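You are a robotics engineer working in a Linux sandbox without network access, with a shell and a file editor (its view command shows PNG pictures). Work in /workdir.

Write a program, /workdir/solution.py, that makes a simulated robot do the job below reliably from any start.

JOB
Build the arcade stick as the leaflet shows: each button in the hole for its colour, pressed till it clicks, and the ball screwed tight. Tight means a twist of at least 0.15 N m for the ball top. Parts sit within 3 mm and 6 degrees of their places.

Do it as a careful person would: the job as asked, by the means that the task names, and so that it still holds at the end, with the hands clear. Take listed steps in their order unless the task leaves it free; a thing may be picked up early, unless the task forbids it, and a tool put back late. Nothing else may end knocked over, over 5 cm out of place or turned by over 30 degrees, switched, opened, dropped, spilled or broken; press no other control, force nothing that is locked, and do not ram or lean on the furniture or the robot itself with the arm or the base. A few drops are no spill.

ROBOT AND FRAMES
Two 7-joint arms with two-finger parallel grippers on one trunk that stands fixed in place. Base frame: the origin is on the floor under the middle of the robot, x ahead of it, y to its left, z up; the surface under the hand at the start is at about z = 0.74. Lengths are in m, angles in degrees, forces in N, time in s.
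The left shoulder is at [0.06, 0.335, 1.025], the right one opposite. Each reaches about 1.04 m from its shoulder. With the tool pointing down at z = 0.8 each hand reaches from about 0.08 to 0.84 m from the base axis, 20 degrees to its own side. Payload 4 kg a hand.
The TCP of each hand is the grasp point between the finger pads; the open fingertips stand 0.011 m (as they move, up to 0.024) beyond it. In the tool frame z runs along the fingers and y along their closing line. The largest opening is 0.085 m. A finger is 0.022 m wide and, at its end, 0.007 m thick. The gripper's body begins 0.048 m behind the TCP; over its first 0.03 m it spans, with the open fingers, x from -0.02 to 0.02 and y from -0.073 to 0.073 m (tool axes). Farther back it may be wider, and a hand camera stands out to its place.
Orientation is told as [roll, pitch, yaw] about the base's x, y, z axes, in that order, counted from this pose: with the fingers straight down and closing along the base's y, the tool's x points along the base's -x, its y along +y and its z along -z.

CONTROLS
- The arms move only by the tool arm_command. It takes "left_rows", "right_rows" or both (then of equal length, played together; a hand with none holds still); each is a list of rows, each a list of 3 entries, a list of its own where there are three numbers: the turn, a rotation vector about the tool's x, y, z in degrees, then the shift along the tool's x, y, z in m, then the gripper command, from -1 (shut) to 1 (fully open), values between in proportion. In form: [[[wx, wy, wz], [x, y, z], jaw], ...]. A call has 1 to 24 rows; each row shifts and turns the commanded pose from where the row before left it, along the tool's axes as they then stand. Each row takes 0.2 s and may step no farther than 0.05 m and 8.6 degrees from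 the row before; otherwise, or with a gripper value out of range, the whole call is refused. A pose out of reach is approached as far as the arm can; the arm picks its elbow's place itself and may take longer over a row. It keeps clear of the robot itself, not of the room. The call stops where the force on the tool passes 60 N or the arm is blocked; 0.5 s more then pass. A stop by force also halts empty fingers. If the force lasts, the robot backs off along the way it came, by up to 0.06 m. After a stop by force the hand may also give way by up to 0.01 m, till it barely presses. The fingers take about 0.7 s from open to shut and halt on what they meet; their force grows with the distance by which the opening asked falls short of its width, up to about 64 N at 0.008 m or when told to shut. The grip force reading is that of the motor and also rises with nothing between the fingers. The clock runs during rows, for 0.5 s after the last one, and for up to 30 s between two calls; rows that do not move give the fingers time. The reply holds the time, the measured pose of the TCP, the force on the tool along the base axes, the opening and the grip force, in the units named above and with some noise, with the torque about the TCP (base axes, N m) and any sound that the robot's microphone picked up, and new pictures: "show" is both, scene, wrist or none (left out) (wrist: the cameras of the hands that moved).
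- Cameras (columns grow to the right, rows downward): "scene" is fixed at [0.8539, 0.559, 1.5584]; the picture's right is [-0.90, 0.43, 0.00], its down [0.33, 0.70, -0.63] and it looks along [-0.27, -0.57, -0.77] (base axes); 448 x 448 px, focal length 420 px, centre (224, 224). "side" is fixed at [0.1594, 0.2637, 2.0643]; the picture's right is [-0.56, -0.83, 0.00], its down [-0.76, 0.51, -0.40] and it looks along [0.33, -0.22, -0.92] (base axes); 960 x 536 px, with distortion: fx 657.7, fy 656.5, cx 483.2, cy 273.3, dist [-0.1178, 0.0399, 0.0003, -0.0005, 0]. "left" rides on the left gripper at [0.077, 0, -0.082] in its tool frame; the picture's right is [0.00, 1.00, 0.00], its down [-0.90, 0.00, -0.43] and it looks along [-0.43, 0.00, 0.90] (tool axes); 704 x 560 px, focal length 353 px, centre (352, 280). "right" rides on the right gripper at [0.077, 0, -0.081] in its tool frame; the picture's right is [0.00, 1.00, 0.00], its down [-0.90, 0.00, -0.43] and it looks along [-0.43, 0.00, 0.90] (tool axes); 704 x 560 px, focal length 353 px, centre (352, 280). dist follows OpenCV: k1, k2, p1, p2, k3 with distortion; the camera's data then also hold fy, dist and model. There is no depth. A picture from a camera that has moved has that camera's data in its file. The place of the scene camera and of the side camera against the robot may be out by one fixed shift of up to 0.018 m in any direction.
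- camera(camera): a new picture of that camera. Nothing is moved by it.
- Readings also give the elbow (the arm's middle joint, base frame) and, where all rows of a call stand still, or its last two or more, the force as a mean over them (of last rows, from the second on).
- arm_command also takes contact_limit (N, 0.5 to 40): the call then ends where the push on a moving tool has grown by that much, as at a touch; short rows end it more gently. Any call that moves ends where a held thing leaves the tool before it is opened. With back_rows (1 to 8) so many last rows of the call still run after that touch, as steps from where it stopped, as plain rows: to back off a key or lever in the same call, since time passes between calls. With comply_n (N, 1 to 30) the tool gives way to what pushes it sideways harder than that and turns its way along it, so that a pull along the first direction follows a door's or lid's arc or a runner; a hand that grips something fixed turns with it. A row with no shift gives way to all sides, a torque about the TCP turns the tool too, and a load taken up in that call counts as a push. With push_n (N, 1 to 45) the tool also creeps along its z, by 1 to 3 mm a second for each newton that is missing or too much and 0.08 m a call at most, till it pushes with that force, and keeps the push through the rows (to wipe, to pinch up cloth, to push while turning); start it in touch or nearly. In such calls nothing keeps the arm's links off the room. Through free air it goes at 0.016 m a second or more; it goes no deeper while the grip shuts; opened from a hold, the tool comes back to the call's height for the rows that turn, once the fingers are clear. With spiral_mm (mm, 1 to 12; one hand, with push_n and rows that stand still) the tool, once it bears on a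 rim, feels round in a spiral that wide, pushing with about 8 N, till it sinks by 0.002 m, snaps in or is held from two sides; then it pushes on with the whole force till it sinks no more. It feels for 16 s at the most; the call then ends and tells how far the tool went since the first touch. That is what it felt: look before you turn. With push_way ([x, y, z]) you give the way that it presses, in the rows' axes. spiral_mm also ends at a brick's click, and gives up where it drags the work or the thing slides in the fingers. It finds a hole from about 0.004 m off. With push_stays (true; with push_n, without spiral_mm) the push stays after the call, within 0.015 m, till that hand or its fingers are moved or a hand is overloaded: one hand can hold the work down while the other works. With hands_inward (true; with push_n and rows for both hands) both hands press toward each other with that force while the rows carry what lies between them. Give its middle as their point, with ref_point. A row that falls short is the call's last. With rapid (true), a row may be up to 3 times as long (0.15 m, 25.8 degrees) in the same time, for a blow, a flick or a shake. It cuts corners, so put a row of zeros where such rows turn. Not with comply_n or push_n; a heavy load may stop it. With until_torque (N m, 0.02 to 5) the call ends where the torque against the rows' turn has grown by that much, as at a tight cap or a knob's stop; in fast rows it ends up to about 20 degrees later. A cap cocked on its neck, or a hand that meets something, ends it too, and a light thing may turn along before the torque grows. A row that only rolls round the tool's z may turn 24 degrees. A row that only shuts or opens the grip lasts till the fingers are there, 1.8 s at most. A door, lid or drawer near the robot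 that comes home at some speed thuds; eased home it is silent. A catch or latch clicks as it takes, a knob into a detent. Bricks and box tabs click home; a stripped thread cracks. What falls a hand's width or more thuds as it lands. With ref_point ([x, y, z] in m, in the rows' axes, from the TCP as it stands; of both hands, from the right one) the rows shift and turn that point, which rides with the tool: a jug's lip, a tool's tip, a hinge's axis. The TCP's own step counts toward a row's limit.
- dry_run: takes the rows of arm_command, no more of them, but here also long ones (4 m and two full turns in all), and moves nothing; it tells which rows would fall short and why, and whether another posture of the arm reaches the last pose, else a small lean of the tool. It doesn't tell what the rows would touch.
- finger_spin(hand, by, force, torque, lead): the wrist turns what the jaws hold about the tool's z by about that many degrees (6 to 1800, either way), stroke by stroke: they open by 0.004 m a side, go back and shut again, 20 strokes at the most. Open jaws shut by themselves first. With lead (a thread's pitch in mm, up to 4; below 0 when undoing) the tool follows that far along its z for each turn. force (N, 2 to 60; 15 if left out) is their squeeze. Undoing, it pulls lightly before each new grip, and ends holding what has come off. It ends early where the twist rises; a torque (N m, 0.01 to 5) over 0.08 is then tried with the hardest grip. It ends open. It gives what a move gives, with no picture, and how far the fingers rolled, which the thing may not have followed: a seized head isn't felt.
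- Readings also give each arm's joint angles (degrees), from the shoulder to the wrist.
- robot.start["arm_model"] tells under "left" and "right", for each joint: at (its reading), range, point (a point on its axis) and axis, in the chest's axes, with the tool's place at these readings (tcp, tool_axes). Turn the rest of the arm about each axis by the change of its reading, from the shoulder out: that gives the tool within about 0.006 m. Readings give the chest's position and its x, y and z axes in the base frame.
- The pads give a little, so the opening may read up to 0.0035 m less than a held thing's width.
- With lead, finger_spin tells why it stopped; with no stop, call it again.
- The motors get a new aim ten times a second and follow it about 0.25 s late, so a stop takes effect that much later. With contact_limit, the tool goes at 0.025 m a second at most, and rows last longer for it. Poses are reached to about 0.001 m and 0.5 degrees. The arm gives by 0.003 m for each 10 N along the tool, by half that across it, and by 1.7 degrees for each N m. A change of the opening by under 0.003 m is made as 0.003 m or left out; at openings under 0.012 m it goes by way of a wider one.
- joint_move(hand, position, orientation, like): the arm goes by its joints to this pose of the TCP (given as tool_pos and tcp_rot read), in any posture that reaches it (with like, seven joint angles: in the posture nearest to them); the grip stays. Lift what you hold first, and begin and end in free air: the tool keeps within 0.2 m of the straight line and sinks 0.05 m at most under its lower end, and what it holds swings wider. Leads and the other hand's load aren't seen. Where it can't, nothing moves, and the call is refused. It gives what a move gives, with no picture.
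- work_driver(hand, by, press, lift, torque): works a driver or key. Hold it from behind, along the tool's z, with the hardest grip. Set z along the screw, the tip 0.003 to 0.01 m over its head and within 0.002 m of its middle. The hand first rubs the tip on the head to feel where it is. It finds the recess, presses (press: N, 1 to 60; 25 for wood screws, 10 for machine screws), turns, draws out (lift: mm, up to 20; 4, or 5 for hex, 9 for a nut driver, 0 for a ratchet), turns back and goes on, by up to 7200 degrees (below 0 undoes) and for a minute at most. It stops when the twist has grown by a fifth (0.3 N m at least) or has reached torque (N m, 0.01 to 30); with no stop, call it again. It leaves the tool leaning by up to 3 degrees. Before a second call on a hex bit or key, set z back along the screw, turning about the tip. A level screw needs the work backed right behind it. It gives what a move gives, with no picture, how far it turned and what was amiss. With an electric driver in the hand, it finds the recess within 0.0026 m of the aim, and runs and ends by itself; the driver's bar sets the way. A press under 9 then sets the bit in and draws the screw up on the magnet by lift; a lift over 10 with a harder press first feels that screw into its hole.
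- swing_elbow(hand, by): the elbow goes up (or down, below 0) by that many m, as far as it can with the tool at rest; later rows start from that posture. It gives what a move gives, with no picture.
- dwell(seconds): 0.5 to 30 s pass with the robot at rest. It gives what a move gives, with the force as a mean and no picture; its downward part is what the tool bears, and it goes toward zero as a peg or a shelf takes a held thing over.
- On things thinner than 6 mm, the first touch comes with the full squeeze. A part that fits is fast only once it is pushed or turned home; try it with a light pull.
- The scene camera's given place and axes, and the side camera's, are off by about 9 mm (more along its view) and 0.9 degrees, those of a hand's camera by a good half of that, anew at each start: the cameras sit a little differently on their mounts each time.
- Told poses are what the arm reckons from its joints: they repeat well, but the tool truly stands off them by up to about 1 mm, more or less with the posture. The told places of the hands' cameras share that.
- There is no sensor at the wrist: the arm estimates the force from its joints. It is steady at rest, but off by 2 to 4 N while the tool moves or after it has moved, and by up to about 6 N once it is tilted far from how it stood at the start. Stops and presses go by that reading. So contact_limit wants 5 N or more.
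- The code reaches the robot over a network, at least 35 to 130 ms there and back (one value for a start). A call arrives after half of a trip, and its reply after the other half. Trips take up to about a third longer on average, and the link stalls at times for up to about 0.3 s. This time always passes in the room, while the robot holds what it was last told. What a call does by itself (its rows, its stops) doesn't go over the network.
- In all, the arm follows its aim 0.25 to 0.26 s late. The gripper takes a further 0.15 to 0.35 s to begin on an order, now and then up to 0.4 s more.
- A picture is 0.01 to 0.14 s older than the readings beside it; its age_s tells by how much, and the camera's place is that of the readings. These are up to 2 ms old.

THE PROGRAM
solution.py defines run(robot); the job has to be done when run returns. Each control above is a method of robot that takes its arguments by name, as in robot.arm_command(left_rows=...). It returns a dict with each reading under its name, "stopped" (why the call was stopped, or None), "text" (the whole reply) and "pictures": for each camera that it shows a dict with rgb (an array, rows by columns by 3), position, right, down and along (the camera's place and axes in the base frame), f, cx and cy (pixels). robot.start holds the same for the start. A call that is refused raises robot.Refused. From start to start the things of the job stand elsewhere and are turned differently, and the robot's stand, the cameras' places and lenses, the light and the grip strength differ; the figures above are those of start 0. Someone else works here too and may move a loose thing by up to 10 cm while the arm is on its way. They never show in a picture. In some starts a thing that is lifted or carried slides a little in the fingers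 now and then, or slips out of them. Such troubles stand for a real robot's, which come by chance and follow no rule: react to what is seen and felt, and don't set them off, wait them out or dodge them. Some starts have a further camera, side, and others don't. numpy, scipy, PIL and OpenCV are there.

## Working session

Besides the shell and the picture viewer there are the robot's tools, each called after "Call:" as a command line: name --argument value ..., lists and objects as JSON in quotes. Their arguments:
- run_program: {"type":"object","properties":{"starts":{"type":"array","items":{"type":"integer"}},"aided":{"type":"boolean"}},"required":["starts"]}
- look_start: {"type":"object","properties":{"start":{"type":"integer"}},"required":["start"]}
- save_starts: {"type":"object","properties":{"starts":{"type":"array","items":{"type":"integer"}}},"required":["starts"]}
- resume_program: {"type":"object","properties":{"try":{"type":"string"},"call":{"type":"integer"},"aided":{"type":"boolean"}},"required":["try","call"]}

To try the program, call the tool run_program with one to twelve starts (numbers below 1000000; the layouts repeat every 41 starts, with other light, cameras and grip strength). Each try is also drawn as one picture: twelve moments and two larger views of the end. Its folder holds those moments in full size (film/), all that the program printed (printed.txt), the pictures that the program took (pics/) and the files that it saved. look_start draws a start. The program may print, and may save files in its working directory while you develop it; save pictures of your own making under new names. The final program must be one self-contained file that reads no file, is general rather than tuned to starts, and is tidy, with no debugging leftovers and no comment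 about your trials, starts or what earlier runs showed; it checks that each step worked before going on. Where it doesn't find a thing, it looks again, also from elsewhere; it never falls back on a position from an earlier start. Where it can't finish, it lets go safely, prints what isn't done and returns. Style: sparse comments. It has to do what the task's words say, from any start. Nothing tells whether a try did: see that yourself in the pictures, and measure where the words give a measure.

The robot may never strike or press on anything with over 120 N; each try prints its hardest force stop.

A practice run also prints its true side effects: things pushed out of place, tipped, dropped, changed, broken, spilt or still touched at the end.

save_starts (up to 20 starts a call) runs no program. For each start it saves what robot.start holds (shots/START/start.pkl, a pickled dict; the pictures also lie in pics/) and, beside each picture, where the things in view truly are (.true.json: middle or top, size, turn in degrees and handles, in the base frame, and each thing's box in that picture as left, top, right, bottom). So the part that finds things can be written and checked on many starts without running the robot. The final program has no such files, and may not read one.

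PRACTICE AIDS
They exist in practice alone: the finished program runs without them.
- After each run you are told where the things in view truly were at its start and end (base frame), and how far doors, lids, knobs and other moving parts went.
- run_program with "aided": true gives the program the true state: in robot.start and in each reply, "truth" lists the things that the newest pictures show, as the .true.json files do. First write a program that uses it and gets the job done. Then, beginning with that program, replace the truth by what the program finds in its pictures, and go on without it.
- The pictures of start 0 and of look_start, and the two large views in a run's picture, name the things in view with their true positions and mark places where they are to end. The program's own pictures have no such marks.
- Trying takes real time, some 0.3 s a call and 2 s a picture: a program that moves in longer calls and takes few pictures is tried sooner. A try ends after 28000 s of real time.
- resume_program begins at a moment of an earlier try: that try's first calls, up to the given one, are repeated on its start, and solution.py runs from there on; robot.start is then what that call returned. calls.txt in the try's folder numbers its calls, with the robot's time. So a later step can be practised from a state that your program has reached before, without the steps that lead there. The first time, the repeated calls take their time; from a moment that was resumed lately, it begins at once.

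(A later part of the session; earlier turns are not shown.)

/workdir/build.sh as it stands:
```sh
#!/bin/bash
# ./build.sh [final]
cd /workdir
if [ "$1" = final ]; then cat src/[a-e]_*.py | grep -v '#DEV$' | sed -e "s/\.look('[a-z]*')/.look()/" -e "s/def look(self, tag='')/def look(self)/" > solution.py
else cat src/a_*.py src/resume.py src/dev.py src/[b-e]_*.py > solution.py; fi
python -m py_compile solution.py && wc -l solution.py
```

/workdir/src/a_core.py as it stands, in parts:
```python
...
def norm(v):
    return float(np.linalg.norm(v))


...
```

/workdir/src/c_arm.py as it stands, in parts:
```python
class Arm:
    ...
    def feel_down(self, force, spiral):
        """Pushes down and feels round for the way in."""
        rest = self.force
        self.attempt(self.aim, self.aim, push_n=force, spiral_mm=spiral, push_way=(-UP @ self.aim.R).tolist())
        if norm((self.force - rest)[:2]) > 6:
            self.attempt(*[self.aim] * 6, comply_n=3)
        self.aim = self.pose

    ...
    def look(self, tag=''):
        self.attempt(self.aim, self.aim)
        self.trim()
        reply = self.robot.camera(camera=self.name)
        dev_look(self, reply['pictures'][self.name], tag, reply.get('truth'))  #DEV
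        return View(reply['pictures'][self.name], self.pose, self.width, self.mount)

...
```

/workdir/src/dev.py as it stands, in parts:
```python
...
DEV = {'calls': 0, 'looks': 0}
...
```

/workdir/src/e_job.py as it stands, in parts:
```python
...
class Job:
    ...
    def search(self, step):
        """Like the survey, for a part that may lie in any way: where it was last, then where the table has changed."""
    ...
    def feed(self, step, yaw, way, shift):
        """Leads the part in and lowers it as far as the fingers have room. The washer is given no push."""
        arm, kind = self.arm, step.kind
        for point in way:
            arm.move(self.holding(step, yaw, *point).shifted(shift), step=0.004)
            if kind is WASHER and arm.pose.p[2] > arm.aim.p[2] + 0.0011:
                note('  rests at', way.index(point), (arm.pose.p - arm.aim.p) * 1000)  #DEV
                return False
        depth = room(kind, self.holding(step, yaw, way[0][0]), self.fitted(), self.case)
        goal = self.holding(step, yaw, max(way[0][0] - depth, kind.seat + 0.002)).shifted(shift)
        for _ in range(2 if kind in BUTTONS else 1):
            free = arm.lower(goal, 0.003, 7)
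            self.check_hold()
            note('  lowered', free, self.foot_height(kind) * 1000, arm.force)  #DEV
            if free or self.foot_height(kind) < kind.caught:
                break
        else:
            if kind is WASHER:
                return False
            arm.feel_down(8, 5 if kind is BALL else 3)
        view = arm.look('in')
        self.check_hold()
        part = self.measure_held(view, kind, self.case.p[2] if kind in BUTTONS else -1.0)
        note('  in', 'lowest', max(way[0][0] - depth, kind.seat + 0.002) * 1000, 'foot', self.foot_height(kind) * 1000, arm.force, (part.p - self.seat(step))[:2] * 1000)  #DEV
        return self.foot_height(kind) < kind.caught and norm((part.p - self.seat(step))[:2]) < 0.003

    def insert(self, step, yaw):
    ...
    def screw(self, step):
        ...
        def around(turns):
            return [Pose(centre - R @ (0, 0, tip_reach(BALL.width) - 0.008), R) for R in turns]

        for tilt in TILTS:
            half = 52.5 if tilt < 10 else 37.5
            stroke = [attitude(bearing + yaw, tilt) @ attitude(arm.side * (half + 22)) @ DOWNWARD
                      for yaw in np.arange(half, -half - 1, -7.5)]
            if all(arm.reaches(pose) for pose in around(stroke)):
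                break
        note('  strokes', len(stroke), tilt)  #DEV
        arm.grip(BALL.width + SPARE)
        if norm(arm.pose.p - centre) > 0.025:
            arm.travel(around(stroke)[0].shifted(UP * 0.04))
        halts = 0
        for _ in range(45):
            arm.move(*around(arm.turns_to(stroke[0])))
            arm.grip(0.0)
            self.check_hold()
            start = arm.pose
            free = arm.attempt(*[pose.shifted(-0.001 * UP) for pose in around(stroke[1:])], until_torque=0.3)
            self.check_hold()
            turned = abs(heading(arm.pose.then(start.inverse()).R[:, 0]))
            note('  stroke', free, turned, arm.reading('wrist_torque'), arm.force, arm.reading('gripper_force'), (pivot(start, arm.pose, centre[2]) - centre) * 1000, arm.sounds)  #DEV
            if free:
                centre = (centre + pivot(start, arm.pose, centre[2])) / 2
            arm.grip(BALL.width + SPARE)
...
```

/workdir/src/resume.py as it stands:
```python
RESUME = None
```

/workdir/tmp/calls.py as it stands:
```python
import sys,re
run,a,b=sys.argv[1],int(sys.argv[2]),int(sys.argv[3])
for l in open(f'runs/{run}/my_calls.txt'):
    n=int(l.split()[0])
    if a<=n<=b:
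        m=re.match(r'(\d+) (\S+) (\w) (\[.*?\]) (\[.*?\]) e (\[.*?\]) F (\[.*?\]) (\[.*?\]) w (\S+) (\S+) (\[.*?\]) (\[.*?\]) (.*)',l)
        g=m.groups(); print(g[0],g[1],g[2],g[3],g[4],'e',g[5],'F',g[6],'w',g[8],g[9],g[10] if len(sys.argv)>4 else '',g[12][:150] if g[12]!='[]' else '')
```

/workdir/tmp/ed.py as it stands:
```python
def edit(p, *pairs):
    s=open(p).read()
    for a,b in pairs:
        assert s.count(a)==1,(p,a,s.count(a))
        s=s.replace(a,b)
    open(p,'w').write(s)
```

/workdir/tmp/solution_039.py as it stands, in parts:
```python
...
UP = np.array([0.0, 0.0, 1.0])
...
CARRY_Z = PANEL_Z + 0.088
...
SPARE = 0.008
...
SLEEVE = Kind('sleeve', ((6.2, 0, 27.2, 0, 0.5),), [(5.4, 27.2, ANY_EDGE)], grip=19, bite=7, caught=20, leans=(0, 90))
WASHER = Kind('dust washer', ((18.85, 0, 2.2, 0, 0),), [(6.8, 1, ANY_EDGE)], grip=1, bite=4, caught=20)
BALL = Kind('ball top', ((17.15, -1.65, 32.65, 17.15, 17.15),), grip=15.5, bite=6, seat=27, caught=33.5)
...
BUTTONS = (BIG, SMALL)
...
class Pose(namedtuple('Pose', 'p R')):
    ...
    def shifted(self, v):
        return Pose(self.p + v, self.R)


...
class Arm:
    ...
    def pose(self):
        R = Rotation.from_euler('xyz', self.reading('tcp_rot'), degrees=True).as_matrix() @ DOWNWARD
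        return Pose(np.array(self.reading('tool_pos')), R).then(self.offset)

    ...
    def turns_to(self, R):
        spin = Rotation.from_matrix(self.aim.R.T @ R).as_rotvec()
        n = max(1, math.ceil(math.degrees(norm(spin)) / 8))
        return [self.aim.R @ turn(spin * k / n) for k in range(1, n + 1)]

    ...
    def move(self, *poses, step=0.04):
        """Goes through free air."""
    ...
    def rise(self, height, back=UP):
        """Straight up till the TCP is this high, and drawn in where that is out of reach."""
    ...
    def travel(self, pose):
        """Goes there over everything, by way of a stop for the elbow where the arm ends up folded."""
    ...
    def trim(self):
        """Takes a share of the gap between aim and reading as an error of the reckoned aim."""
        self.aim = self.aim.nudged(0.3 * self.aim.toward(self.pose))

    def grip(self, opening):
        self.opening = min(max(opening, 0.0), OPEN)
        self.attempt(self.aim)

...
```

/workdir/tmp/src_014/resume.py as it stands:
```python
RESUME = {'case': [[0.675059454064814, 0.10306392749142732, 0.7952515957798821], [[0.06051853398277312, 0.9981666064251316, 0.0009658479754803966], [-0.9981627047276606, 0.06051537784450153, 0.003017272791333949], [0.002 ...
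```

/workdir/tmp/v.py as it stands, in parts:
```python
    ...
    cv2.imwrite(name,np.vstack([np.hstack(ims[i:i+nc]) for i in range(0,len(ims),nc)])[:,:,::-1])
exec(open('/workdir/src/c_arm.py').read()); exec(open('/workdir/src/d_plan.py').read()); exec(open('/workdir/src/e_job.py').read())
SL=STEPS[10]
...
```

```bash
cd /workdir; cmp solution.py tmp/solution_039.py && echo "solution.py is the final build"; python - <<'E'
import re
L=open('runs/040_start1097/my_calls.txt').read().splitlines()
print(L[-30][:260])
E
python tmp/calls.py 040_start1097 580 700 | awk 'NR%4==1' | cut -c1-130 | head -32
```

```text
solution.py is the final build
683 957.9 l [0.6787, -0.0287, 0.8541] [-7.7, -2.0, 43.1] e [-0.34 -1.28  0.29] F [-0.7, -1.3, 1.4] [0.3, -0.02, 0.05] w 0.0332 64.0 [23.9, 62.0, -19.5, 42.0, 18.2, 70.1, 99.7] [0.4009, 0.1848, 1.2243] ['stopped in row 8 (left hand): the torque grew by the amou
580 686.0 l [0.681, -0.0315, 0.865] [-0.3, -4.5, -10.6] e [ 0.2  -0.49 -0.64] F [-1.4, 1.0, 0.8] w 0.034 63.6  
584 707.2 l [0.6798, -0.0312, 0.8585] [0.3, -5.4, -11.5] e [-1.04 -0.16 -4.51] F [3.2, 6.4, 9.7] w 0.034 63.9  
589 714.6 l [0.6764, -0.0337, 0.8513] [-7.3, -1.9, 96.7] e [-2.39  0.09 -3.49] F [1.6, -2.8, -0.3] w 0.0432 1.5  
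593 724.7 l [0.6755, -0.033, 0.8534] [-7.4, -1.9, 96.7] e [-3.25  0.03 -1.4 ] F [-0.2, -1.6, 2.0] w 0.0423 1.5  
597 734.3 l [0.6758, -0.0326, 0.853] [-7.4, -2.1, 97.0] e [-2.77  0.08 -1.85] F [1.3, -0.8, 1.6] w 0.042 1.1  
601 744.9 l [0.6756, -0.0326, 0.8527] [-7.3, -2.4, 96.7] e [-2.99 -0.01 -2.15] F [1.6, -2.0, 2.5] w 0.0432 1.8  
605 754.9 l [0.6754, -0.0318, 0.8535] [-7.1, -2.0, 96.8] e [-3.07  0.61 -1.36] F [2.9, -2.1, 1.0] w 0.0423 2.2  
609 765.0 l [0.6756, -0.0316, 0.8525] [-7.3, -2.3, 96.7] e [-2.77  0.72 -2.34] F [1.3, -0.7, 2.2] w 0.0423 1.8  
613 775.2 l [0.6748, -0.0316, 0.8525] [-7.4, -2.1, 96.6] e [-3.39  0.56 -2.34] F [1.8, 1.5, 3.0] w 0.0428 1.2  
617 785.8 l [0.6752, -0.0314, 0.8526] [-7.1, -2.1, 96.7] e [-3.05  0.71 -2.26] F [3.4, -0.4, 0.8] w 0.0423 2.0  
621 795.8 l [0.6748, -0.0319, 0.8524] [-7.1, -2.2, 96.8] e [-3.35  0.11 -2.47] F [1.2, 0.1, 2.5] w 0.0432 1.3  
625 805.5 l [0.6746, -0.0315, 0.8531] [-7.3, -2.1, 96.7] e [-3.37  0.52 -1.76] F [2.2, 0.7, 1.6] w 0.0428 1.3  
629 817.0 l [0.675, -0.0313, 0.8529] [-7.3, -2.0, 96.7] e [-2.92  0.61 -1.96] F [0.3, 0.9, 3.4] w 0.0423 1.4  
633 828.2 l [0.6746, -0.0313, 0.8528] [-7.0, -2.0, 97.0] e [-3.32  0.67 -2.  ] F [2.6, -0.1, 3.6] w 0.0432 1.2  
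637 838.4 l [0.6749, -0.0317, 0.8521] [-7.4, -2.2, 96.8] e [-2.99  0.2  -2.69] F [3.1, 1.3, 2.0] w 0.0428 1.4  
641 849.0 l [0.6744, -0.0316, 0.853] [-7.5, -2.1, 96.9] e [-3.4   0.19 -1.79] F [0.7, -0.7, 1.0] w 0.0423 1.1  
645 859.6 l [0.6746, -0.0314, 0.8533] [-7.1, -2.0, 97.0] e [-3.02  0.36 -1.5 ] F [1.3, -0.8, 0.2] w 0.0423 1.2  
649 869.7 l [0.6741, -0.0313, 0.8527] [-7.4, -2.0, 96.9] e [-3.49  0.37 -2.09] F [1.0, 0.2, 3.0] w 0.0432 1.1  
653 880.2 l [0.6745, -0.0312, 0.8532] [-7.3, -2.0, 96.6] e [-3.11  0.4  -1.62] F [2.0, 1.3, 0.7] w 0.0423 1.3  
657 890.1 l [0.6744, -0.0318, 0.8534] [-7.1, -2.1, 96.8] e [-3.13 -0.21 -1.43] F [1.8, -1.8, 2.4] w 0.0423 1.9  
661 899.9 l [0.6739, -0.0314, 0.8532] [-7.3, -1.9, 96.7] e [-3.57  0.25 -1.64] F [1.2, -1.6, 2.6] w 0.0432 1.6  
665 911.8 l [0.6743, -0.0314, 0.8531] [-7.0, -1.9, 96.7] e [-3.16  0.21 -1.76] F [0.5, -0.6, 1.5] w 0.0423 1.4  
669 922.8 l [0.6742, -0.0314, 0.8535] [-7.3, -2.3, 96.8] e [-3.21  0.28 -1.36] F [1.4, -1.1, 3.5] w 0.0423 1.4  
673 932.7 l [0.6739, -0.0315, 0.8529] [-7.3, -1.9, 96.8] e [-3.51  0.09 -1.88] F [0.4, -0.3, 1.9] w 0.0432 1.4  
677 943.2 l [0.674, -0.0311, 0.8524] [-7.5, -1.9, 97.1] e [-3.38  0.52 -2.39] F [2.9, 0.7, 1.8] w 0.0423 1.7  
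681 952.9 l [0.6743, -0.0316, 0.8528] [-7.3, -2.2, 96.8] e [-3.01 -0.03 -1.99] F [2.0, 1.0, 1.2] w 0.0423 1.2  
685 960.9 l [0.6771, -0.0312, 0.8551] [-7.4, -1.9, 96.8] e [-0.23  0.37  0.3 ] F [-0.3, -1.5, 1.0] w 0.0428 0.0  
689 965.8 l [0.677, -0.0319, 0.8547] [-7.8, -2.1, 97.2] e [-0.33 -0.33 -0.16] F [0.2, 0.1, 0.7] w 0.0423 0.0  
693 970.7 l [0.6767, -0.0323, 0.8545] [-7.7, -1.9, 97.1] e [-0.6  -0.78 -0.32] F [-2.1, 0.5, 0.2] w 0.0423 0.0  
697 975.7 l [0.6767, -0.0314, 0.8546] [-7.7, -1.9, 96.9] e [-0.64  0.16 -0.17] F [-0.1, -0.3, 0.7] w 0.0428 0.1  
```

```bash
cd /workdir; python - <<'E'
import glob,re
for f in sorted(glob.glob('runs/0*/my_log.txt')):
    if int(f[5:8])<22: continue
    T=open(f).read()
    if 'STEP red ball' not in T: continue
    L=T[T.index('STEP red ball'):].splitlines()
    low=[l.split()[1:3] for l in L if l.strip().startswith('lowered')]
    ins=[l.strip() for l in L if l.strip().startswith('in lowest')]
    st=[l for l in L if l.strip().startswith('stroke ')]
    if not st: continue
    turn=[float(l.split()[2]) for l in st]
    i=max(k for k,l in enumerate(L) if l.strip().startswith('stroke ') and 'True' in l)
    tr=[l.strip() for l in L[i:] if l.strip().startswith('track')][:1]
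    if float(low[-1][1])>33.5 or sum(turn)>1520 or sum(turn)<1420:
        print(f[5:-11],low,ins[-1][10:60],'total %.0f'%sum(turn),tr)
    else: print('.',end='')
E
```

```text
..........023_start25 [['False', '37.59'], ['False', '33.67'], ['True', '34.10'], ['True', '34.27']] 29.00 foot 33.96 [-1.00 -1.30  9.10] total 105 ['track [-0.18  0.09  0.39] 0.93']
025_start34 [['False', '36.52']] 29.00 foot 30.82 [ 1.10 -0.20  1.30] [-0.49  0.25] total 1460 ['track [-0.11  0.38 -0.06] 1.00']
.....025_start52 [['False', '36.31']] 29.00 foot 31.52 [ 0.60  0.20 -0.50] [-0.89  0.27] total 1467 ['track [ 0.19  0.27 -0.23] 1.00']
.........040_start1097 [['False', '36.24']] 29.00 foot 31.91 [2.50 6.50 9.90] [-0.82 -0.15] total 2491 ['track [-1.56  0.72 -0.47] 1.00']
...040_start20019 [['False', '35.88']] 29.00 foot 31.63 [  0.60 -10.90   6.60] [-0.15 -0. total 1671 ['track [-1.87  0.12 -1.03] 0.15']
....
```

```bash
cd /workdir; sed -n '581,593p' runs/040_start1097/my_calls.txt | sed -E 's/\[[-0-9., ]{38,}\] \[[-0-9., ]+\]//' | cut -c1-420; echo; grep -n "" runs/040_start20019/my_calls.txt | sed -n '584,600p' | sed -E 's/\[[-0-9., ]{38,}\] \[[-0-9., ]+\]//' | cut -c1-400
```

```text
694 972.8 l [0.6784, -0.0319, 0.8553] [-8.0, -2.0, 97.1] e [ 1.1  -0.38  0.49] F [2.0, -0.9, -0.2] [-0.49, -0.22, -0.03] w 0.0343 61.8  []
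695 973.7 l [0.6783, -0.0317, 0.8552] [-8.2, -1.9, 94.3] e [-0.72 -3.14  1.36] F [-0.8, -0.8, 1.3] [0.08, -0.11, -0.25] w 0.0343 61.7  ['stopped in row 2 (left hand): the torque grew by the amount asked; the commanded pose is now the measured one']
696 974.9 l [0.6783, -0.0318, 0.8554] [-8.2, -1.9, 94.9] e [-0.01 -0.09  0.2 ] F [-0.5, -0.3, 1.2] [-0.09, -0.07, -0.07] w 0.0428 0.1  []
697 975.7 l [0.6767, -0.0314, 0.8546] [-7.7, -1.9, 96.9] e [-0.64  0.16 -0.17] F [-0.1, -0.3, 0.7] [-0.06, -0.02, -0.14] w 0.0428 0.1  []
698 977.5 l [0.6784, -0.0311, 0.8542] [-7.9, -2.1, 97.0] e [ 1.06  0.47 -0.56] F [0.3, 0.5, -0.7] [-0.09, -0.59, -0.12] w 0.0343 61.3  []
699 978.4 l [0.6784, -0.031, 0.8542] [-7.9, -2.1, 95.1] e [-0.63 -2.4   0.4 ] F [-0.3, 1.3, 0.4] [-0.15, -0.17, -0.4] w 0.0343 60.6  ['stopped in row 2 (left hand): the torque grew by the amount asked; the commanded pose is now the measured one']
700 979.8 l [0.6784, -0.0312, 0.8544] [-8.0, -2.1, 95.8] e [-0.01 -0.19  0.2 ] F [-0.9, -1.4, 0.1] [0.12, -0.12, -0.12] w 0.0423 0.1  []
701 980.6 l [0.6769, -0.0312, 0.8553] [-8.0, -2.1, 97.2] e [-0.45  0.33  0.47] F [-0.8, -0.2, 1.8] [-0.03, -0.04, -0.14] w 0.0423 0.0  []
702 981.9 l [0.6782, -0.0312, 0.8559] [-8.1, -2.1, 97.2] e [0.85 0.33 1.07] F [-0.3, -1.5, 2.7] [0.08, -0.48, -0.14] w 0.0343 63.6  []
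703 982.8 l [0.6781, -0.0311, 0.8559] [-8.1, -2.1, 95.0] e [-0.97 -2.56  2.14] F [0.4, -0.5, 1.7] [0.1, -0.18, -0.49] w 0.0343 63.9  ['stopped in row 2 (left hand): the torque grew by the amount asked; the commanded pose is now the measured one']
704 984.0 l [0.678, -0.0311, 0.8557] [-8.1, -2.1, 95.6] e [-0.11  0.01 -0.2 ] F [-1.5, -1.9, 1.8] [0.2, -0.16, -0.08] w 0.0428 0.1  []
705 985.3 l [0.678, -0.0312, 0.8862] [-8.2, -2.1, 95.6] e [-0.08 -0.09  0.29] F [0.2, 0.3, -0.3] [-0.26, 0.05, -0.12] w 0.0428 0.0  []
706 986.3 l [0.6781, -0.0308, 0.8854] [-8.1, -2.1, 95.6] e [ 0.02  0.31 -0.52] F [0.5, 0.1, -0.2] [-0.23, 0.1, -0.1] w 0.0428 0.1  []

584:694 928.7 l [0.7329, -0.0239, 0.856] [-14.1, -8.0, 70.7] e [ 0.36 -0.22  0.58] F [0.7, 1.9, -0.3] [-0.25, 0.13, -0.06] w 0.0428 0.1  []
585:695 929.9 l [0.7326, -0.0238, 0.8558] [-14.1, -8.0, 70.7] e [ 0.06 -0.12  0.38] F [-0.4, 2.7, 0.7] [-0.39, -0.2, -0.14] w 0.0344 47.8  []
586:696 930.8 l [0.7326, -0.0239, 0.8559] [-14.1, -8.1, 68.4] e [-2.33 -4.71  1.51] F [1.2, 0.5, 0.5] [0.01, -0.17, -0.41] w 0.0344 47.8  ['stopped in row 2 (left hand): the torque grew by the amount asked; the commanded pose is now the measured one']
587:697 932.0 l [0.7326, -0.024, 0.8559] [-14.1, -8.1, 69.0] e [ 0.01 -0.09  0.  ] F [0.4, 0.7, 0.8] [-0.15, -0.03, -0.05] w 0.0428 0.0  []
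588:698 933.4 l [0.7327, -0.0238, 0.886] [-14.1, -8.0, 69.0] e [0.15 0.12 0.12] F [0.0, 2.2, -0.4] [-0.28, -0.09, -0.16] w 0.0428 0.0  []
589:699 934.4 l [0.7327, -0.0238, 0.8859] [-14.1, -8.1, 69.0] e [0.15 0.12 0.02] F [0.4, 1.8, -1.1] [-0.14, -0.06, -0.14] w 0.0428 0.1  []
590:701 936.8 l [0.6202, 0.0585, 1.0443] [-3.3, -4.2, 9.7] e [-0.77 -0.12 -0.13] F [-0.7, 2.0, -1.4] [-0.2, -0.07, 0.05] w 0.0428 0.0  []
591:702 937.7 l [0.62, 0.0583, 1.0442] [-3.2, -4.1, 9.9] e [-0.97 -0.32 -0.23] F [-0.9, 2.0, -1.7] [-0.21, -0.17, 0.06] w 0.0428 0.1  []
592:704 940.3 l [0.6201, 0.0582, 1.0441] [-3.2, -4.1, 9.9] e [-0.58 -0.32 -0.26] F [-0.6, 1.0, -0.3] [-0.05, -0.1, 0.0] w 0.0428 0.0  ['left hand out of reach, approached as far as the arm can: row 1']
593:705 941.7 l [0.6201, 0.0582, 1.044] [-3.2, -4.1, 9.9] e [-0.58 -0.32 -0.36] F [-0.7, 1.1, -0.2] [-0.06, -0.11, 0.02] w 0.0428 0.1  ['left hand out of reach, approached as far as the arm can: row 1']
594:706 943.2 l [0.6201, 0.0582, 1.0441] [-3.2, -4.1, 9.9] e [-0.58 -0.32 -0.26] F [-0.6, 1.1, -0.3] [-0.04, -0.1, -0.01] w 0.0428 0.2  ['left hand out of reach, approached as far as the arm can: row 1']
595:707 944.8 l [0.7063, -0.0182, 0.9346] [-14.0, -4.9, 43.4] e [ 0.11 -1.    0.36] F [0.6, 1.6, 1.4] [-0.17, 0.05, -0.1] w 0.0428 0.1  []
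596:708 945.8 l [0.7062, -0.0172, 0.9343] [-14.1, -4.9, 43.3] e [ 0.01 -0.01  0.06] F [0.9, 1.8, 1.1] [-0.22, 0.09, -0.03] w 0.0428 0.1  []
597:710 946.9 l [0.7061, -0.0172, 0.9342] [-14.1, -4.9, 43.3] e [-0.09 -0.   -0.06] F [0.9, 1.9, 0.9] [-0.22, 0.09, -0.03] w 0.0428 0.1  []
598:711 948.3 l [0.7318, -0.0245, 0.8947] [-14.0, -8.0, 70.4] e [-0.14 -0.18 -0.69] F [0.1, 2.0, 2.4] [-0.19, 0.08, -0.07] w 0.0428 0.1  []
599:712 949.3 l [0.7326, -0.0242, 0.8549] [-14.0, -8.1, 70.2] e [ 0.65  0.12 -0.44] F [-1.1, 0.5, 2.0] [-0.06, -0.2, 0.03] w 0.0428 0.1  []
600:713 950.9 l [0.7324, -0.0245, 0.8554] [-14.1, -8.0, 70.2] e [ 0.45 -0.18  0.06] F [1.3, 0.8, 2.4] [-0.19, 0.19, 0.05] w 0.0344 47.9  []
```

```bash
cd /workdir; f(){ awk -v a=$2 -v b=$3 '$1>=a && $1<=b' runs/$1/my_calls.txt | sed -E 's/\[[-0-9., ]{38,}\] \[[-0-9., ]+\]//' | cut -c1-400; }; f 040_start1097 581 592; echo; f 040_start20019 585 597; echo; grep -h "spiral\|felt" runs/025_start34/my_calls.txt runs/025_start52/my_calls.txt | tail -3 | sed -E 's/\[[-0-9., ]{38,}\] \[[-0-9., ]+\]//' | cut -c1-400
```

```text
581 686.8 l [0.6809, -0.0312, 0.8643] [-0.3, -4.5, -10.6] e [ 0.06 -0.18  0.47] F [-1.8, 1.3, 0.4] [-0.28, -0.3, -0.04] w 0.034 63.4  []
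582 688.1 l [0.6805, -0.031, 0.863] [-0.3, -4.5, -10.6] e [-0.34  0.07  7.29] F [-2.2, 0.7, 0.8] [-0.18, -0.26, -0.03] w 0.034 63.6  ["stopped in row 3 (left hand): the force on the tool changed by as much as was asked; the commanded pose now lies on the row's line, as far along as the tool got"]
583 705.5 l [0.6799, -0.0311, 0.8585] [0.2, -5.2, -11.5] e [-0.94 -0.07 -4.51] F [3.7, 7.7, 11.2] [-0.35, -0.08, 0.04] w 0.034 63.3  ['the left tool went since the first touch: [-0.0003, -0.0001, 0.0]']
584 707.2 l [0.6798, -0.0312, 0.8585] [0.3, -5.4, -11.5] e [-1.04 -0.16 -4.51] F [3.2, 6.4, 9.7] [-0.25, -0.05, 0.0] w 0.034 63.9  []
585 708.2 l [0.6798, -0.0312, 0.8585] [0.4, -5.4, -11.6] e [-0.  0. -0.] F [2.5, 6.5, 9.9] [-0.17, -0.16, 0.01] w 0.034 63.4  []
587 710.2 l [0.6798, -0.0311, 0.8585] [0.4, -5.4, -11.5] e [ 0.   0.1 -0. ] F [-0.6, 0.5, 0.6] [-0.3, -0.13, -0.01] w 0.0428 0.1  []
588 713.8 l [0.6768, -0.0392, 0.8486] [-7.5, -2.1, 96.0] e [-1.96 -5.44 -6.22] F [6.5, -2.2, 1.7] [-0.11, -0.05, -0.13] w 0.0432 3.5  []
589 714.6 l [0.6764, -0.0337, 0.8513] [-7.3, -1.9, 96.7] e [-2.39  0.09 -3.49] F [1.6, -2.8, -0.3] [0.08, -0.27, -0.03] w 0.0432 1.5  []
590 716.0 l [0.6801, -0.0325, 0.8537] [-7.7, -2.0, 97.0] e [ 1.31  1.29 -1.08] F [9.5, -2.4, 0.5] [-0.03, -0.06, -0.16] w 0.0343 63.3  []
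591 719.7 l [0.6808, -0.0289, 0.8534] [-7.7, -1.9, -7.8] e [-0.71  0.18 -0.41] F [5.8, -2.2, 1.3] [-0.05, -0.24, 0.04] w 0.0343 63.2  []
592 721.3 l [0.6808, -0.0289, 0.8532] [-7.7, -1.9, -7.7] e [-0.71  0.18 -0.61] F [-0.5, 0.3, 0.6] [-0.11, -0.09, 0.05] w 0.0423 0.2  []

585 716.5 l [0.7424, -0.024, 0.8589] [-0.1, -17.0, -8.7] e [-0.4  -0.01 -5.  ] F [0.7, -10.5, 7.2] [0.2, 0.0, -0.07] w 0.0336 48.3  []
586 717.5 l [0.7424, -0.024, 0.8589] [-0.3, -17.0, -8.6] e [-0. -0.  0.] F [0.6, -10.9, 6.6] [0.07, -0.05, -0.1] w 0.0336 47.7  []
588 719.3 l [0.7424, -0.0242, 0.859] [-0.3, -17.0, -8.6] e [-0.  -0.2  0.1] F [0.4, -0.3, -0.1] [0.16, 0.01, 0.0] w 0.042 0.1  []
589 721.9 l [0.7418, -0.0166, 0.8487] [-13.4, -8.4, 70.3] e [ 2.81  8.51 -6.65] F [1.5, -3.9, 0.9] [0.15, -0.36, -0.02] w 0.0423 1.7  []
590 722.7 l [0.7388, -0.0222, 0.8523] [-13.4, -7.8, 70.4] e [-0.13  2.91 -3.12] F [1.5, 0.6, -2.1] [-0.16, -0.04, 0.02] w 0.042 1.0  []
591 724.4 l [0.7414, -0.0235, 0.8547] [-14.0, -7.8, 70.4] e [ 2.48  1.6  -0.71] F [6.7, -3.4, -0.9] [-0.14, -0.27, -0.08] w 0.0339 48.1  []
592 727.0 l [0.7434, -0.0213, 0.8543] [-14.1, -8.3, -4.2] e [ 0.85 -0.89 -0.09] F [4.4, -4.5, 0.8] [-0.33, -0.26, 0.07] w 0.0339 47.5  []
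593 728.6 l [0.7434, -0.0213, 0.8543] [-14.1, -8.3, -4.2] e [ 0.85 -0.89 -0.09] F [-1.0, 2.2, -0.1] [-0.25, -0.2, 0.01] w 0.0423 0.1  []
594 731.3 l [0.7375, -0.0213, 0.8522] [-13.8, -7.8, 70.7] e [-1.55  3.17 -3.21] F [-0.5, 0.7, -0.2] [0.02, -0.17, 0.03] w 0.042 0.0  []
595 733.0 l [0.7406, -0.0225, 0.8552] [-14.1, -7.7, 70.6] e [ 1.56  1.96 -0.2 ] F [3.7, -2.0, 1.5] [-0.14, -0.26, 0.01] w 0.0344 48.1  []
596 735.6 l [0.744, -0.0212, 0.855] [-14.2, -8.2, -4.2] e [ 1.38 -1.38  0.61] F [6.2, -7.6, 0.8] [-0.06, -0.21, -0.01] w 0.0344 47.8  []
597 737.2 l [0.744, -0.0213, 0.855] [-14.2, -8.2, -4.2] e [ 1.38 -1.48  0.61] F [-0.4, 0.3, -0.5] [-0.09, -0.15, -0.06] w 0.0423 0.1  []
```

```bash
cd /workdir; cat > tmp/spiral.py <<'E'
import glob,re,sys,numpy as np
n=0
for f in sorted(glob.glob('runs/0*/my_calls.txt')):
    if int(f[5:8])<int(sys.argv[1]): continue
    L=open(f).read().splitlines(); n+=1
    def e(l): return np.array(re.search(r' e \[([^\]]*)\]',l).group(1).split(),float)
    for i,l in enumerate(L):
        if 'first touch' in l:
            dt=float(l.split()[1])-float(L[i-1].split()[1])
            print(f[5:-13],l.split()[0],'dt %.0f'%dt,'w',re.search(r' w ([\d.]+)',l).group(1),'F',re.search(r' F (\[[^\]]*\])',l).group(1),'dz %.1f'%e(l)[2],'next |e|',[round(float(np.linalg.norm(e(x))),1) for x in L[i+1:i+12]])
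print(n)
E
python tmp/spiral.py 23 | cut -c1-190 | tail -40
```

```text
024_start25 397 dt 17 w 0.0343 F [3.7, -1.7, 8.7] dz -0.6 next |e| [0.1, 7.3, 1.4, 1.1, 1.3, 1.7, 1.9, 1.2, 0.8, 1.1, 0.6]
024_start25 439 dt 17 w 0.0343 F [0.9, -1.3, 10.0] dz -0.8 next |e| [0.1, 7.4, 1.8, 1.1, 1.1, 0.5, 0.6, 0.5, 8.7, 21.1, 0.1]
024_start25 451 dt 15 w 0.0343 F [1.1, -1.9, 3.0] dz -11.2 next |e| [0.1, 0.9, 0.9, 0.9, 1.0, 0.6, 0.8, 8.4, 4.9, 5.0, 0.0]
024_start25 462 dt 17 w 0.0343 F [3.2, -4.3, 8.6] dz -0.1 next |e| [5.0, 0.0, 8.0, 0.3, 1.0, 1.3, 1.3, 2.6, 0.8, 1.1, 0.8]
024_start30 207 dt 17 w 0.0347 F [-3.1, -7.4, 8.7] dz -0.8 next |e| [6.8, 0.1, 9.2, 0.4, 0.4, 0.4, 0.5, 0.8, 0.6, 7.8, 16.5]
024_start30 220 dt 16 w 0.0347 F [-0.9, 0.2, -0.4] dz -6.7 next |e| [0.4, 0.8, 0.7, 0.7, 0.7, 0.5, 0.7, 8.6, 5.3, 0.1, 6.8]
024_start30 231 dt 17 w 0.0347 F [1.2, 0.0, 7.7] dz -0.2 next |e| [0.1, 6.8, 0.8, 0.8, 0.5, 0.5, 1.8, 0.6, 0.8, 0.4, 1.1]
024_start30 273 dt 17 w 0.0347 F [-1.3, 1.6, 6.5] dz -2.2 next |e| [0.2, 4.1, 4.5, 4.2, 3.3, 2.5, 1.3, 7.2, 10.9, 0.1, 6.5]
024_start30 284 dt 8 w 0.0347 F [1.2, 0.8, 8.5] dz -2.2 next |e| [0.1, 6.5, 0.9, 0.6, 0.3, 0.3, 0.9, 0.6, 7.8, 16.4, 0.1]
024_start30 296 dt 17 w 0.0347 F [1.4, 4.3, 4.3] dz -6.2 next |e| [0.1, 5.6, 5.4, 5.4, 6.4, 0.7, 0.8, 2.1, 1.2, 1.2, 1.1]
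024_start30 339 dt 17 w 0.0347 F [-0.6, 2.2, 7.9] dz -2.1 next |e| [0.1, 4.4, 4.1, 4.2, 3.6, 2.7, 1.2, 7.6, 9.2, 0.2, 3.9]
024_start30 350 dt 16 w 0.0347 F [-2.9, 3.0, 6.4] dz -2.5 next |e| [0.2, 3.9, 4.3, 4.1, 3.9, 2.6, 1.4, 7.8, 10.3, 0.0, 4.9]
024_start30 361 dt 14 w 0.0347 F [-4.2, 1.2, 5.6] dz -2.3 next |e| [0.0, 4.9, 4.7, 4.7, 3.9, 1.5, 0.3, 0.4, 0.3, 0.8, 0.8]
024_start30 402 dt 17 w 0.0347 F [-3.2, -5.0, 8.0] dz -0.7 next |e| [6.3, 0.2, 8.5, 0.7, 1.0, 0.4, 0.9, 1.0, 1.6, 8.7, 10.8]
024_start30 415 dt 14 w 0.0345 F [0.8, 3.8, 8.5] dz -2.4 next |e| [0.2, 5.9, 6.2, 0.7, 0.9, 0.6, 0.7, 0.5, 7.8, 15.4, 0.2]
024_start30 427 dt 16 w 0.0345 F [0.8, -1.5, -0.6] dz -5.7 next |e| [0.2, 0.6, 0.7, 1.2, 0.5, 1.5, 0.7, 0.8, 1.2, 1.6, 1.2]
024_start30 494 dt 11 w 0.0347 F [0.7, 0.0, 8.0] dz -3.6 next |e| [0.1, 8.3, 1.3, 1.7, 1.6, 0.6, 0.3, 0.4, 8.4, 5.6, 0.1]
024_start30 506 dt 17 w 0.0347 F [-1.4, -0.2, 9.8] dz -0.4 next |e| [0.1, 6.6, 2.1, 1.9, 1.7, 1.8, 0.7, 1.5, 9.6, 17.3, 0.4]
024_start30 518 dt 11 w 0.0347 F [-2.5, 0.6, 1.1] dz -7.4 next |e| [0.4, 0.7, 1.0, 1.6, 0.3, 1.9, 0.9, 0.7, 1.3, 1.1, 1.1]
024_start30 559 dt 17 w 0.0336 F [-3.4, 7.9, 7.6] dz -1.4 next |e| [7.9, 0.2, 10.7, 1.8, 1.7, 1.8, 0.9, 1.0, 0.3, 8.3, 14.3]
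024_start30 572 dt 15 w 0.0336 F [-2.3, 1.2, 1.7] dz -5.7 next |e| [0.3, 0.5, 1.0, 0.9, 0.7, 0.9, 0.5, 7.9, 13.0, 0.1, 9.7]
024_start30 583 dt 17 w 0.0336 F [2.5, 3.2, 9.9] dz -3.4 next |e| [0.1, 9.7, 0.3, 0.5, 0.7, 0.5, 1.9, 0.3, 0.4, 0.7, 2.7]
025_start34 481 dt 8 w 0.012 F [-0.3, -0.7, 0.9] dz -24.8 next |e| [0.1, 0.1, 0.6, 0.3, 0.6, 1.2, 0.6, 0.6, 0.4, 0.6, 0.4]
025_start34 546 dt 5 w 0.0348 F [1.0, -0.1, 1.9] dz -5.9 next |e| [0.0, 0.1, 0.5, 1.8, 1.3, 0.4, 0.5, 1.2, 0.7, 0.4, 0.4]
025_start52 513 dt 9 w 0.0119 F [1.2, -0.8, -1.8] dz -25.1 next |e| [0.3, 0.2, 0.7, 0.6, 0.6, 1.2, 1.1, 0.4, 0.6, 0.5, 0.5]
025_start52 578 dt 3 w 0.0338 F [0.5, 0.4, -0.1] dz -5.0 next |e| [0.0, 0.0, 0.6, 1.5, 1.4, 1.4, 0.5, 1.4, 1.4, 0.4, 0.7]
025_start69 484 dt 4 w 0.012 F [0.2, 1.0, -1.5] dz -25.5 next |e| [0.1, 0.1, 0.4, 0.2, 0.3, 0.7, 0.4, 0.9, 0.6, 0.5, 0.1]
025_start70 483 dt 8 w 0.012 F [-1.4, -0.7, 0.4] dz -25.1 next |e| [0.0, 0.0, 0.4, 0.3, 0.3, 0.1, 0.3, 0.6, 0.3, 1.1, 0.3]
026_start28 278 dt 4 w 0.0119 F [0.3, 1.1, 3.0] dz -26.1 next |e| [0.1, 0.1, 1.0, 0.6, 0.6, 0.4, 0.5, 0.4, 0.2, 0.6, 0.9]
026_start37 329 dt 8 w 0.0118 F [0.3, -1.0, -0.7] dz -25.4 next |e| [0.4, 0.2, 0.8, 0.5, 0.3, 0.3, 0.4, 1.0, 1.0, 0.7, 0.5]
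027_start62 551 dt 4 w 0.0119 F [-0.2, 1.6, 1.4] dz -25.7 next |e| [0.0, 0.1, 0.8, 0.6, 0.8, 0.6, 0.3, 0.4, 0.3, 0.4, 0.7]
027_start63 490 dt 4 w 0.012 F [-0.7, -0.9, 1.3] dz -26.6 next |e| [0.2, 0.2, 0.3, 0.5, 0.5, 0.3, 0.2, 0.6, 0.4, 1.0, 0.6]
027_start66 507 dt 4 w 0.0124 F [-0.4, -0.3, 1.9] dz -25.8 next |e| [0.1, 0.1, 0.8, 0.5, 1.1, 0.7, 0.5, 0.8, 0.3, 0.6, 0.3]
027_start71 475 dt 9 w 0.0121 F [-0.8, -1.8, 1.9] dz -25.1 next |e| [0.1, 0.1, 1.0, 0.3, 0.4, 1.3, 0.4, 0.5, 0.4, 0.7, 0.2]
027_start73 537 dt 4 w 0.012 F [-1.5, 3.8, 1.3] dz -25.9 next |e| [0.4, 0.3, 0.6, 0.8, 0.7, 0.2, 0.5, 0.7, 0.6, 0.7, 0.3]
040_start1051 504 dt 4 w 0.0119 F [1.3, 0.8, 1.8] dz -25.6 next |e| [0.1, 0.1, 0.4, 0.7, 0.3, 0.7, 0.3, 0.4, 0.2, 0.7, 0.7]
040_start1097 506 dt 8 w 0.0121 F [0.4, -2.3, 1.2] dz -25.2 next |e| [0.0, 0.0, 0.7, 0.5, 0.7, 1.1, 0.2, 0.4, 0.6, 0.4, 0.4]
040_start1097 583 dt 17 w 0.034 F [3.7, 7.7, 11.2] dz -4.5 next |e| [4.6, 0.0, 0.1, 8.5, 4.2, 2.1, 0.8, 1.0, 3.5, 1.4, 1.1]
040_start20019 584 dt 17 w 0.0336 F [1.2, -11.1, 6.7] dz -4.9 next |e| [5.0, 0.0, 0.2, 11.2, 4.3, 3.0, 1.2, 1.2, 4.8, 2.5, 2.0]
80
```

```bash
cd /workdir; python - <<'E'
import sys; sys.path.insert(0,'tmp')
from ed import edit
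edit('src/e_job.py',
("""        arm.grip(BALL.width + SPARE)
        if norm(arm.pose.p - centre) > 0.025:
            arm.travel(around(stroke)[0].shifted(UP * 0.04))
        halts = 0
        for _ in range(45):
            arm.move(*around(arm.turns_to(stroke[0])))
            arm.grip(0.0)
""","""        # A push can leave the aim well off the hand, which shows only in free air.
        arm.grip(BALL.width + 3 * SPARE)
        arm.rise(CARRY_Z)
        arm.aim = arm.pose
        arm.travel(around(stroke)[0].shifted(UP * 0.04))
        halts = 0
        for _ in range(45):
            arm.move(*around(arm.turns_to(stroke[0])))
            arm.trim()
            arm.grip(0.0)
"""),
("for _ in range(2 if kind in BUTTONS else 1):","for _ in range(1 if kind in (SLEEVE, WASHER) else 2):"))
E
grep -n "def dev_resume" -A75 src/dev.py
```

```text
22:def dev_resume(job):
23-    DEV['job'], DEV['steps'] = job, list(STEPS)
24-    if RESUME and 'first' in RESUME:
25-        STEPS[:] = STEPS[RESUME['first']:]
26-    elif RESUME and 'case' in RESUME:
27-        job.case = Pose(*map(np.array, RESUME['case']))
28-        job.done = STEPS[:RESUME['done']]
29-        job.arm = job.arms[RESUME['hand']]
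30-        for name, (mount, offset) in RESUME['arms'].items():
31-            arm = job.arms[name]
32-            arm.mount, arm.offset = np.array(mount), Pose(np.array(offset), np.eye(3))
33-            arm.aim = arm.pose
34-            arm.opening = min(OPEN, arm.width)
35-        if 'steps' in RESUME:
36-            STEPS[:] = [DEV['steps'][k] for k in RESUME['steps']]
37-            job.done = []
38-        job.dropped = RESUME.get('dropped', False)
39-        if 'lost' in RESUME:
40-            complete, lost = job.take_up, list(RESUME['lost'])
41-            def take_up(hand):
42-                step = STEPS[len(job.done)]
43-                if DEV.get('began') != len(job.done) and lost:
44-                    DEV['began'] = len(job.done); job.lost = np.array(lost.pop(0))
45-                complete(hand)
46-            job.take_up = take_up
47-    if RESUME and 'lottery' in RESUME:
48-        rng = np.random.default_rng(int(job.arms['left'].pose.p[0] * 1e4) + int(job.arms['right'].pose.p[1] * -1e4) + RESUME['seed'])
49-        steps, drops = RESUME['lottery'][rng.integers(len(RESUME['lottery']))]
50-        STEPS[:] = [DEV['steps'][k] for k in steps]
51-        slips = {k: float(rng.uniform(0.3, 1.0)) for k in drops}
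52-        note('LOTTERY', steps, slips)
53-        dev_slips(job, slips)
54-        whole, standing = job.complete, job.standing_parts
55-        def all_standing(view):
56-            short = list(STEPS)
57-            STEPS[:] = job.done + [s for s in DEV['steps'] if s not in job.done]
58-            try:
59-                return standing(view)
60-            finally:
61-                STEPS[:] = short
62-        job.standing_parts = all_standing
63-        def go_on(step):
64-            if not whole(step):
65-                note('FAILED', named(step)); STEPS.remove(step)
66-            return True
67-        job.complete = go_on
68-    if RESUME and 'startup' in RESUME:
69-        dev_startup(job)
70-    if RESUME and 'redrop' in RESUME:
71-        dev_redrops(job, RESUME['redrop'])
72-    if RESUME and 'repeat' in RESUME:
73-        dev_repeats(job, RESUME['repeat'])
74-    if RESUME and 'slip' in RESUME:
75-        dev_slips(job, dict(RESUME['slip']))
76-
77-
78-def dev_spoil(job):
79-    if DEV.get('spoil') is not None:
80-        job.held = job.held.nudged(np.array([*DEV['spoil'], 0, 0, 0]) / 1000)
81-        note('  spoil', np.array(DEV['spoil']))
82-
83-
84-def dev_repeats(job, counts):
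85-    insert = job.insert
86-    rng = np.random.default_rng(int(job.arm.pose.p[0] * 1e4))
87-    feed = job.feed
88-    def spoilt(step, yaw, way, shift):
89-        spoil = np.zeros(3) if DEV.get('spoil') is None else DEV['spoil']
90-        note('  spoil', spoil, 'shift', shift @ attitude(yaw) * 1000)
91-        return feed(step, yaw, way, shift + attitude(yaw) @ spoil / 1000)
92-    job.feed = spoilt
93-    def repeating(step, yaw):
94-        for k in range(counts.get(DEV['steps'].index(step), 0)):
95-            DEV['spoil'] = rng.uniform(-1, 1, 3) * (1.0, 0.7, 0.6) * (k > 0)
96-            held = job.held
97-            insert(step, yaw)
```

```bash
cd /workdir; python - <<'E'
import sys; sys.path.insert(0,'tmp')
from ed import edit
edit('src/dev.py',
("""    if RESUME and 'startup' in RESUME:
""","""    if RESUME and 'spiral' in RESUME:
        screw = job.screw
        def spiralled(step):
            if not DEV.get('spiralled'):
                DEV['spiralled'] = True
                job.arm.feel_down(8, 5)
                job.arm.look('in')
            return screw(step)
        job.screw = spiralled
    if RESUME and 'startup' in RESUME:
"""))
E
echo "RESUME = {'first':10,'spiral':1}" > src/resume.py; ./build.sh
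```

```text
1600 solution.py
```

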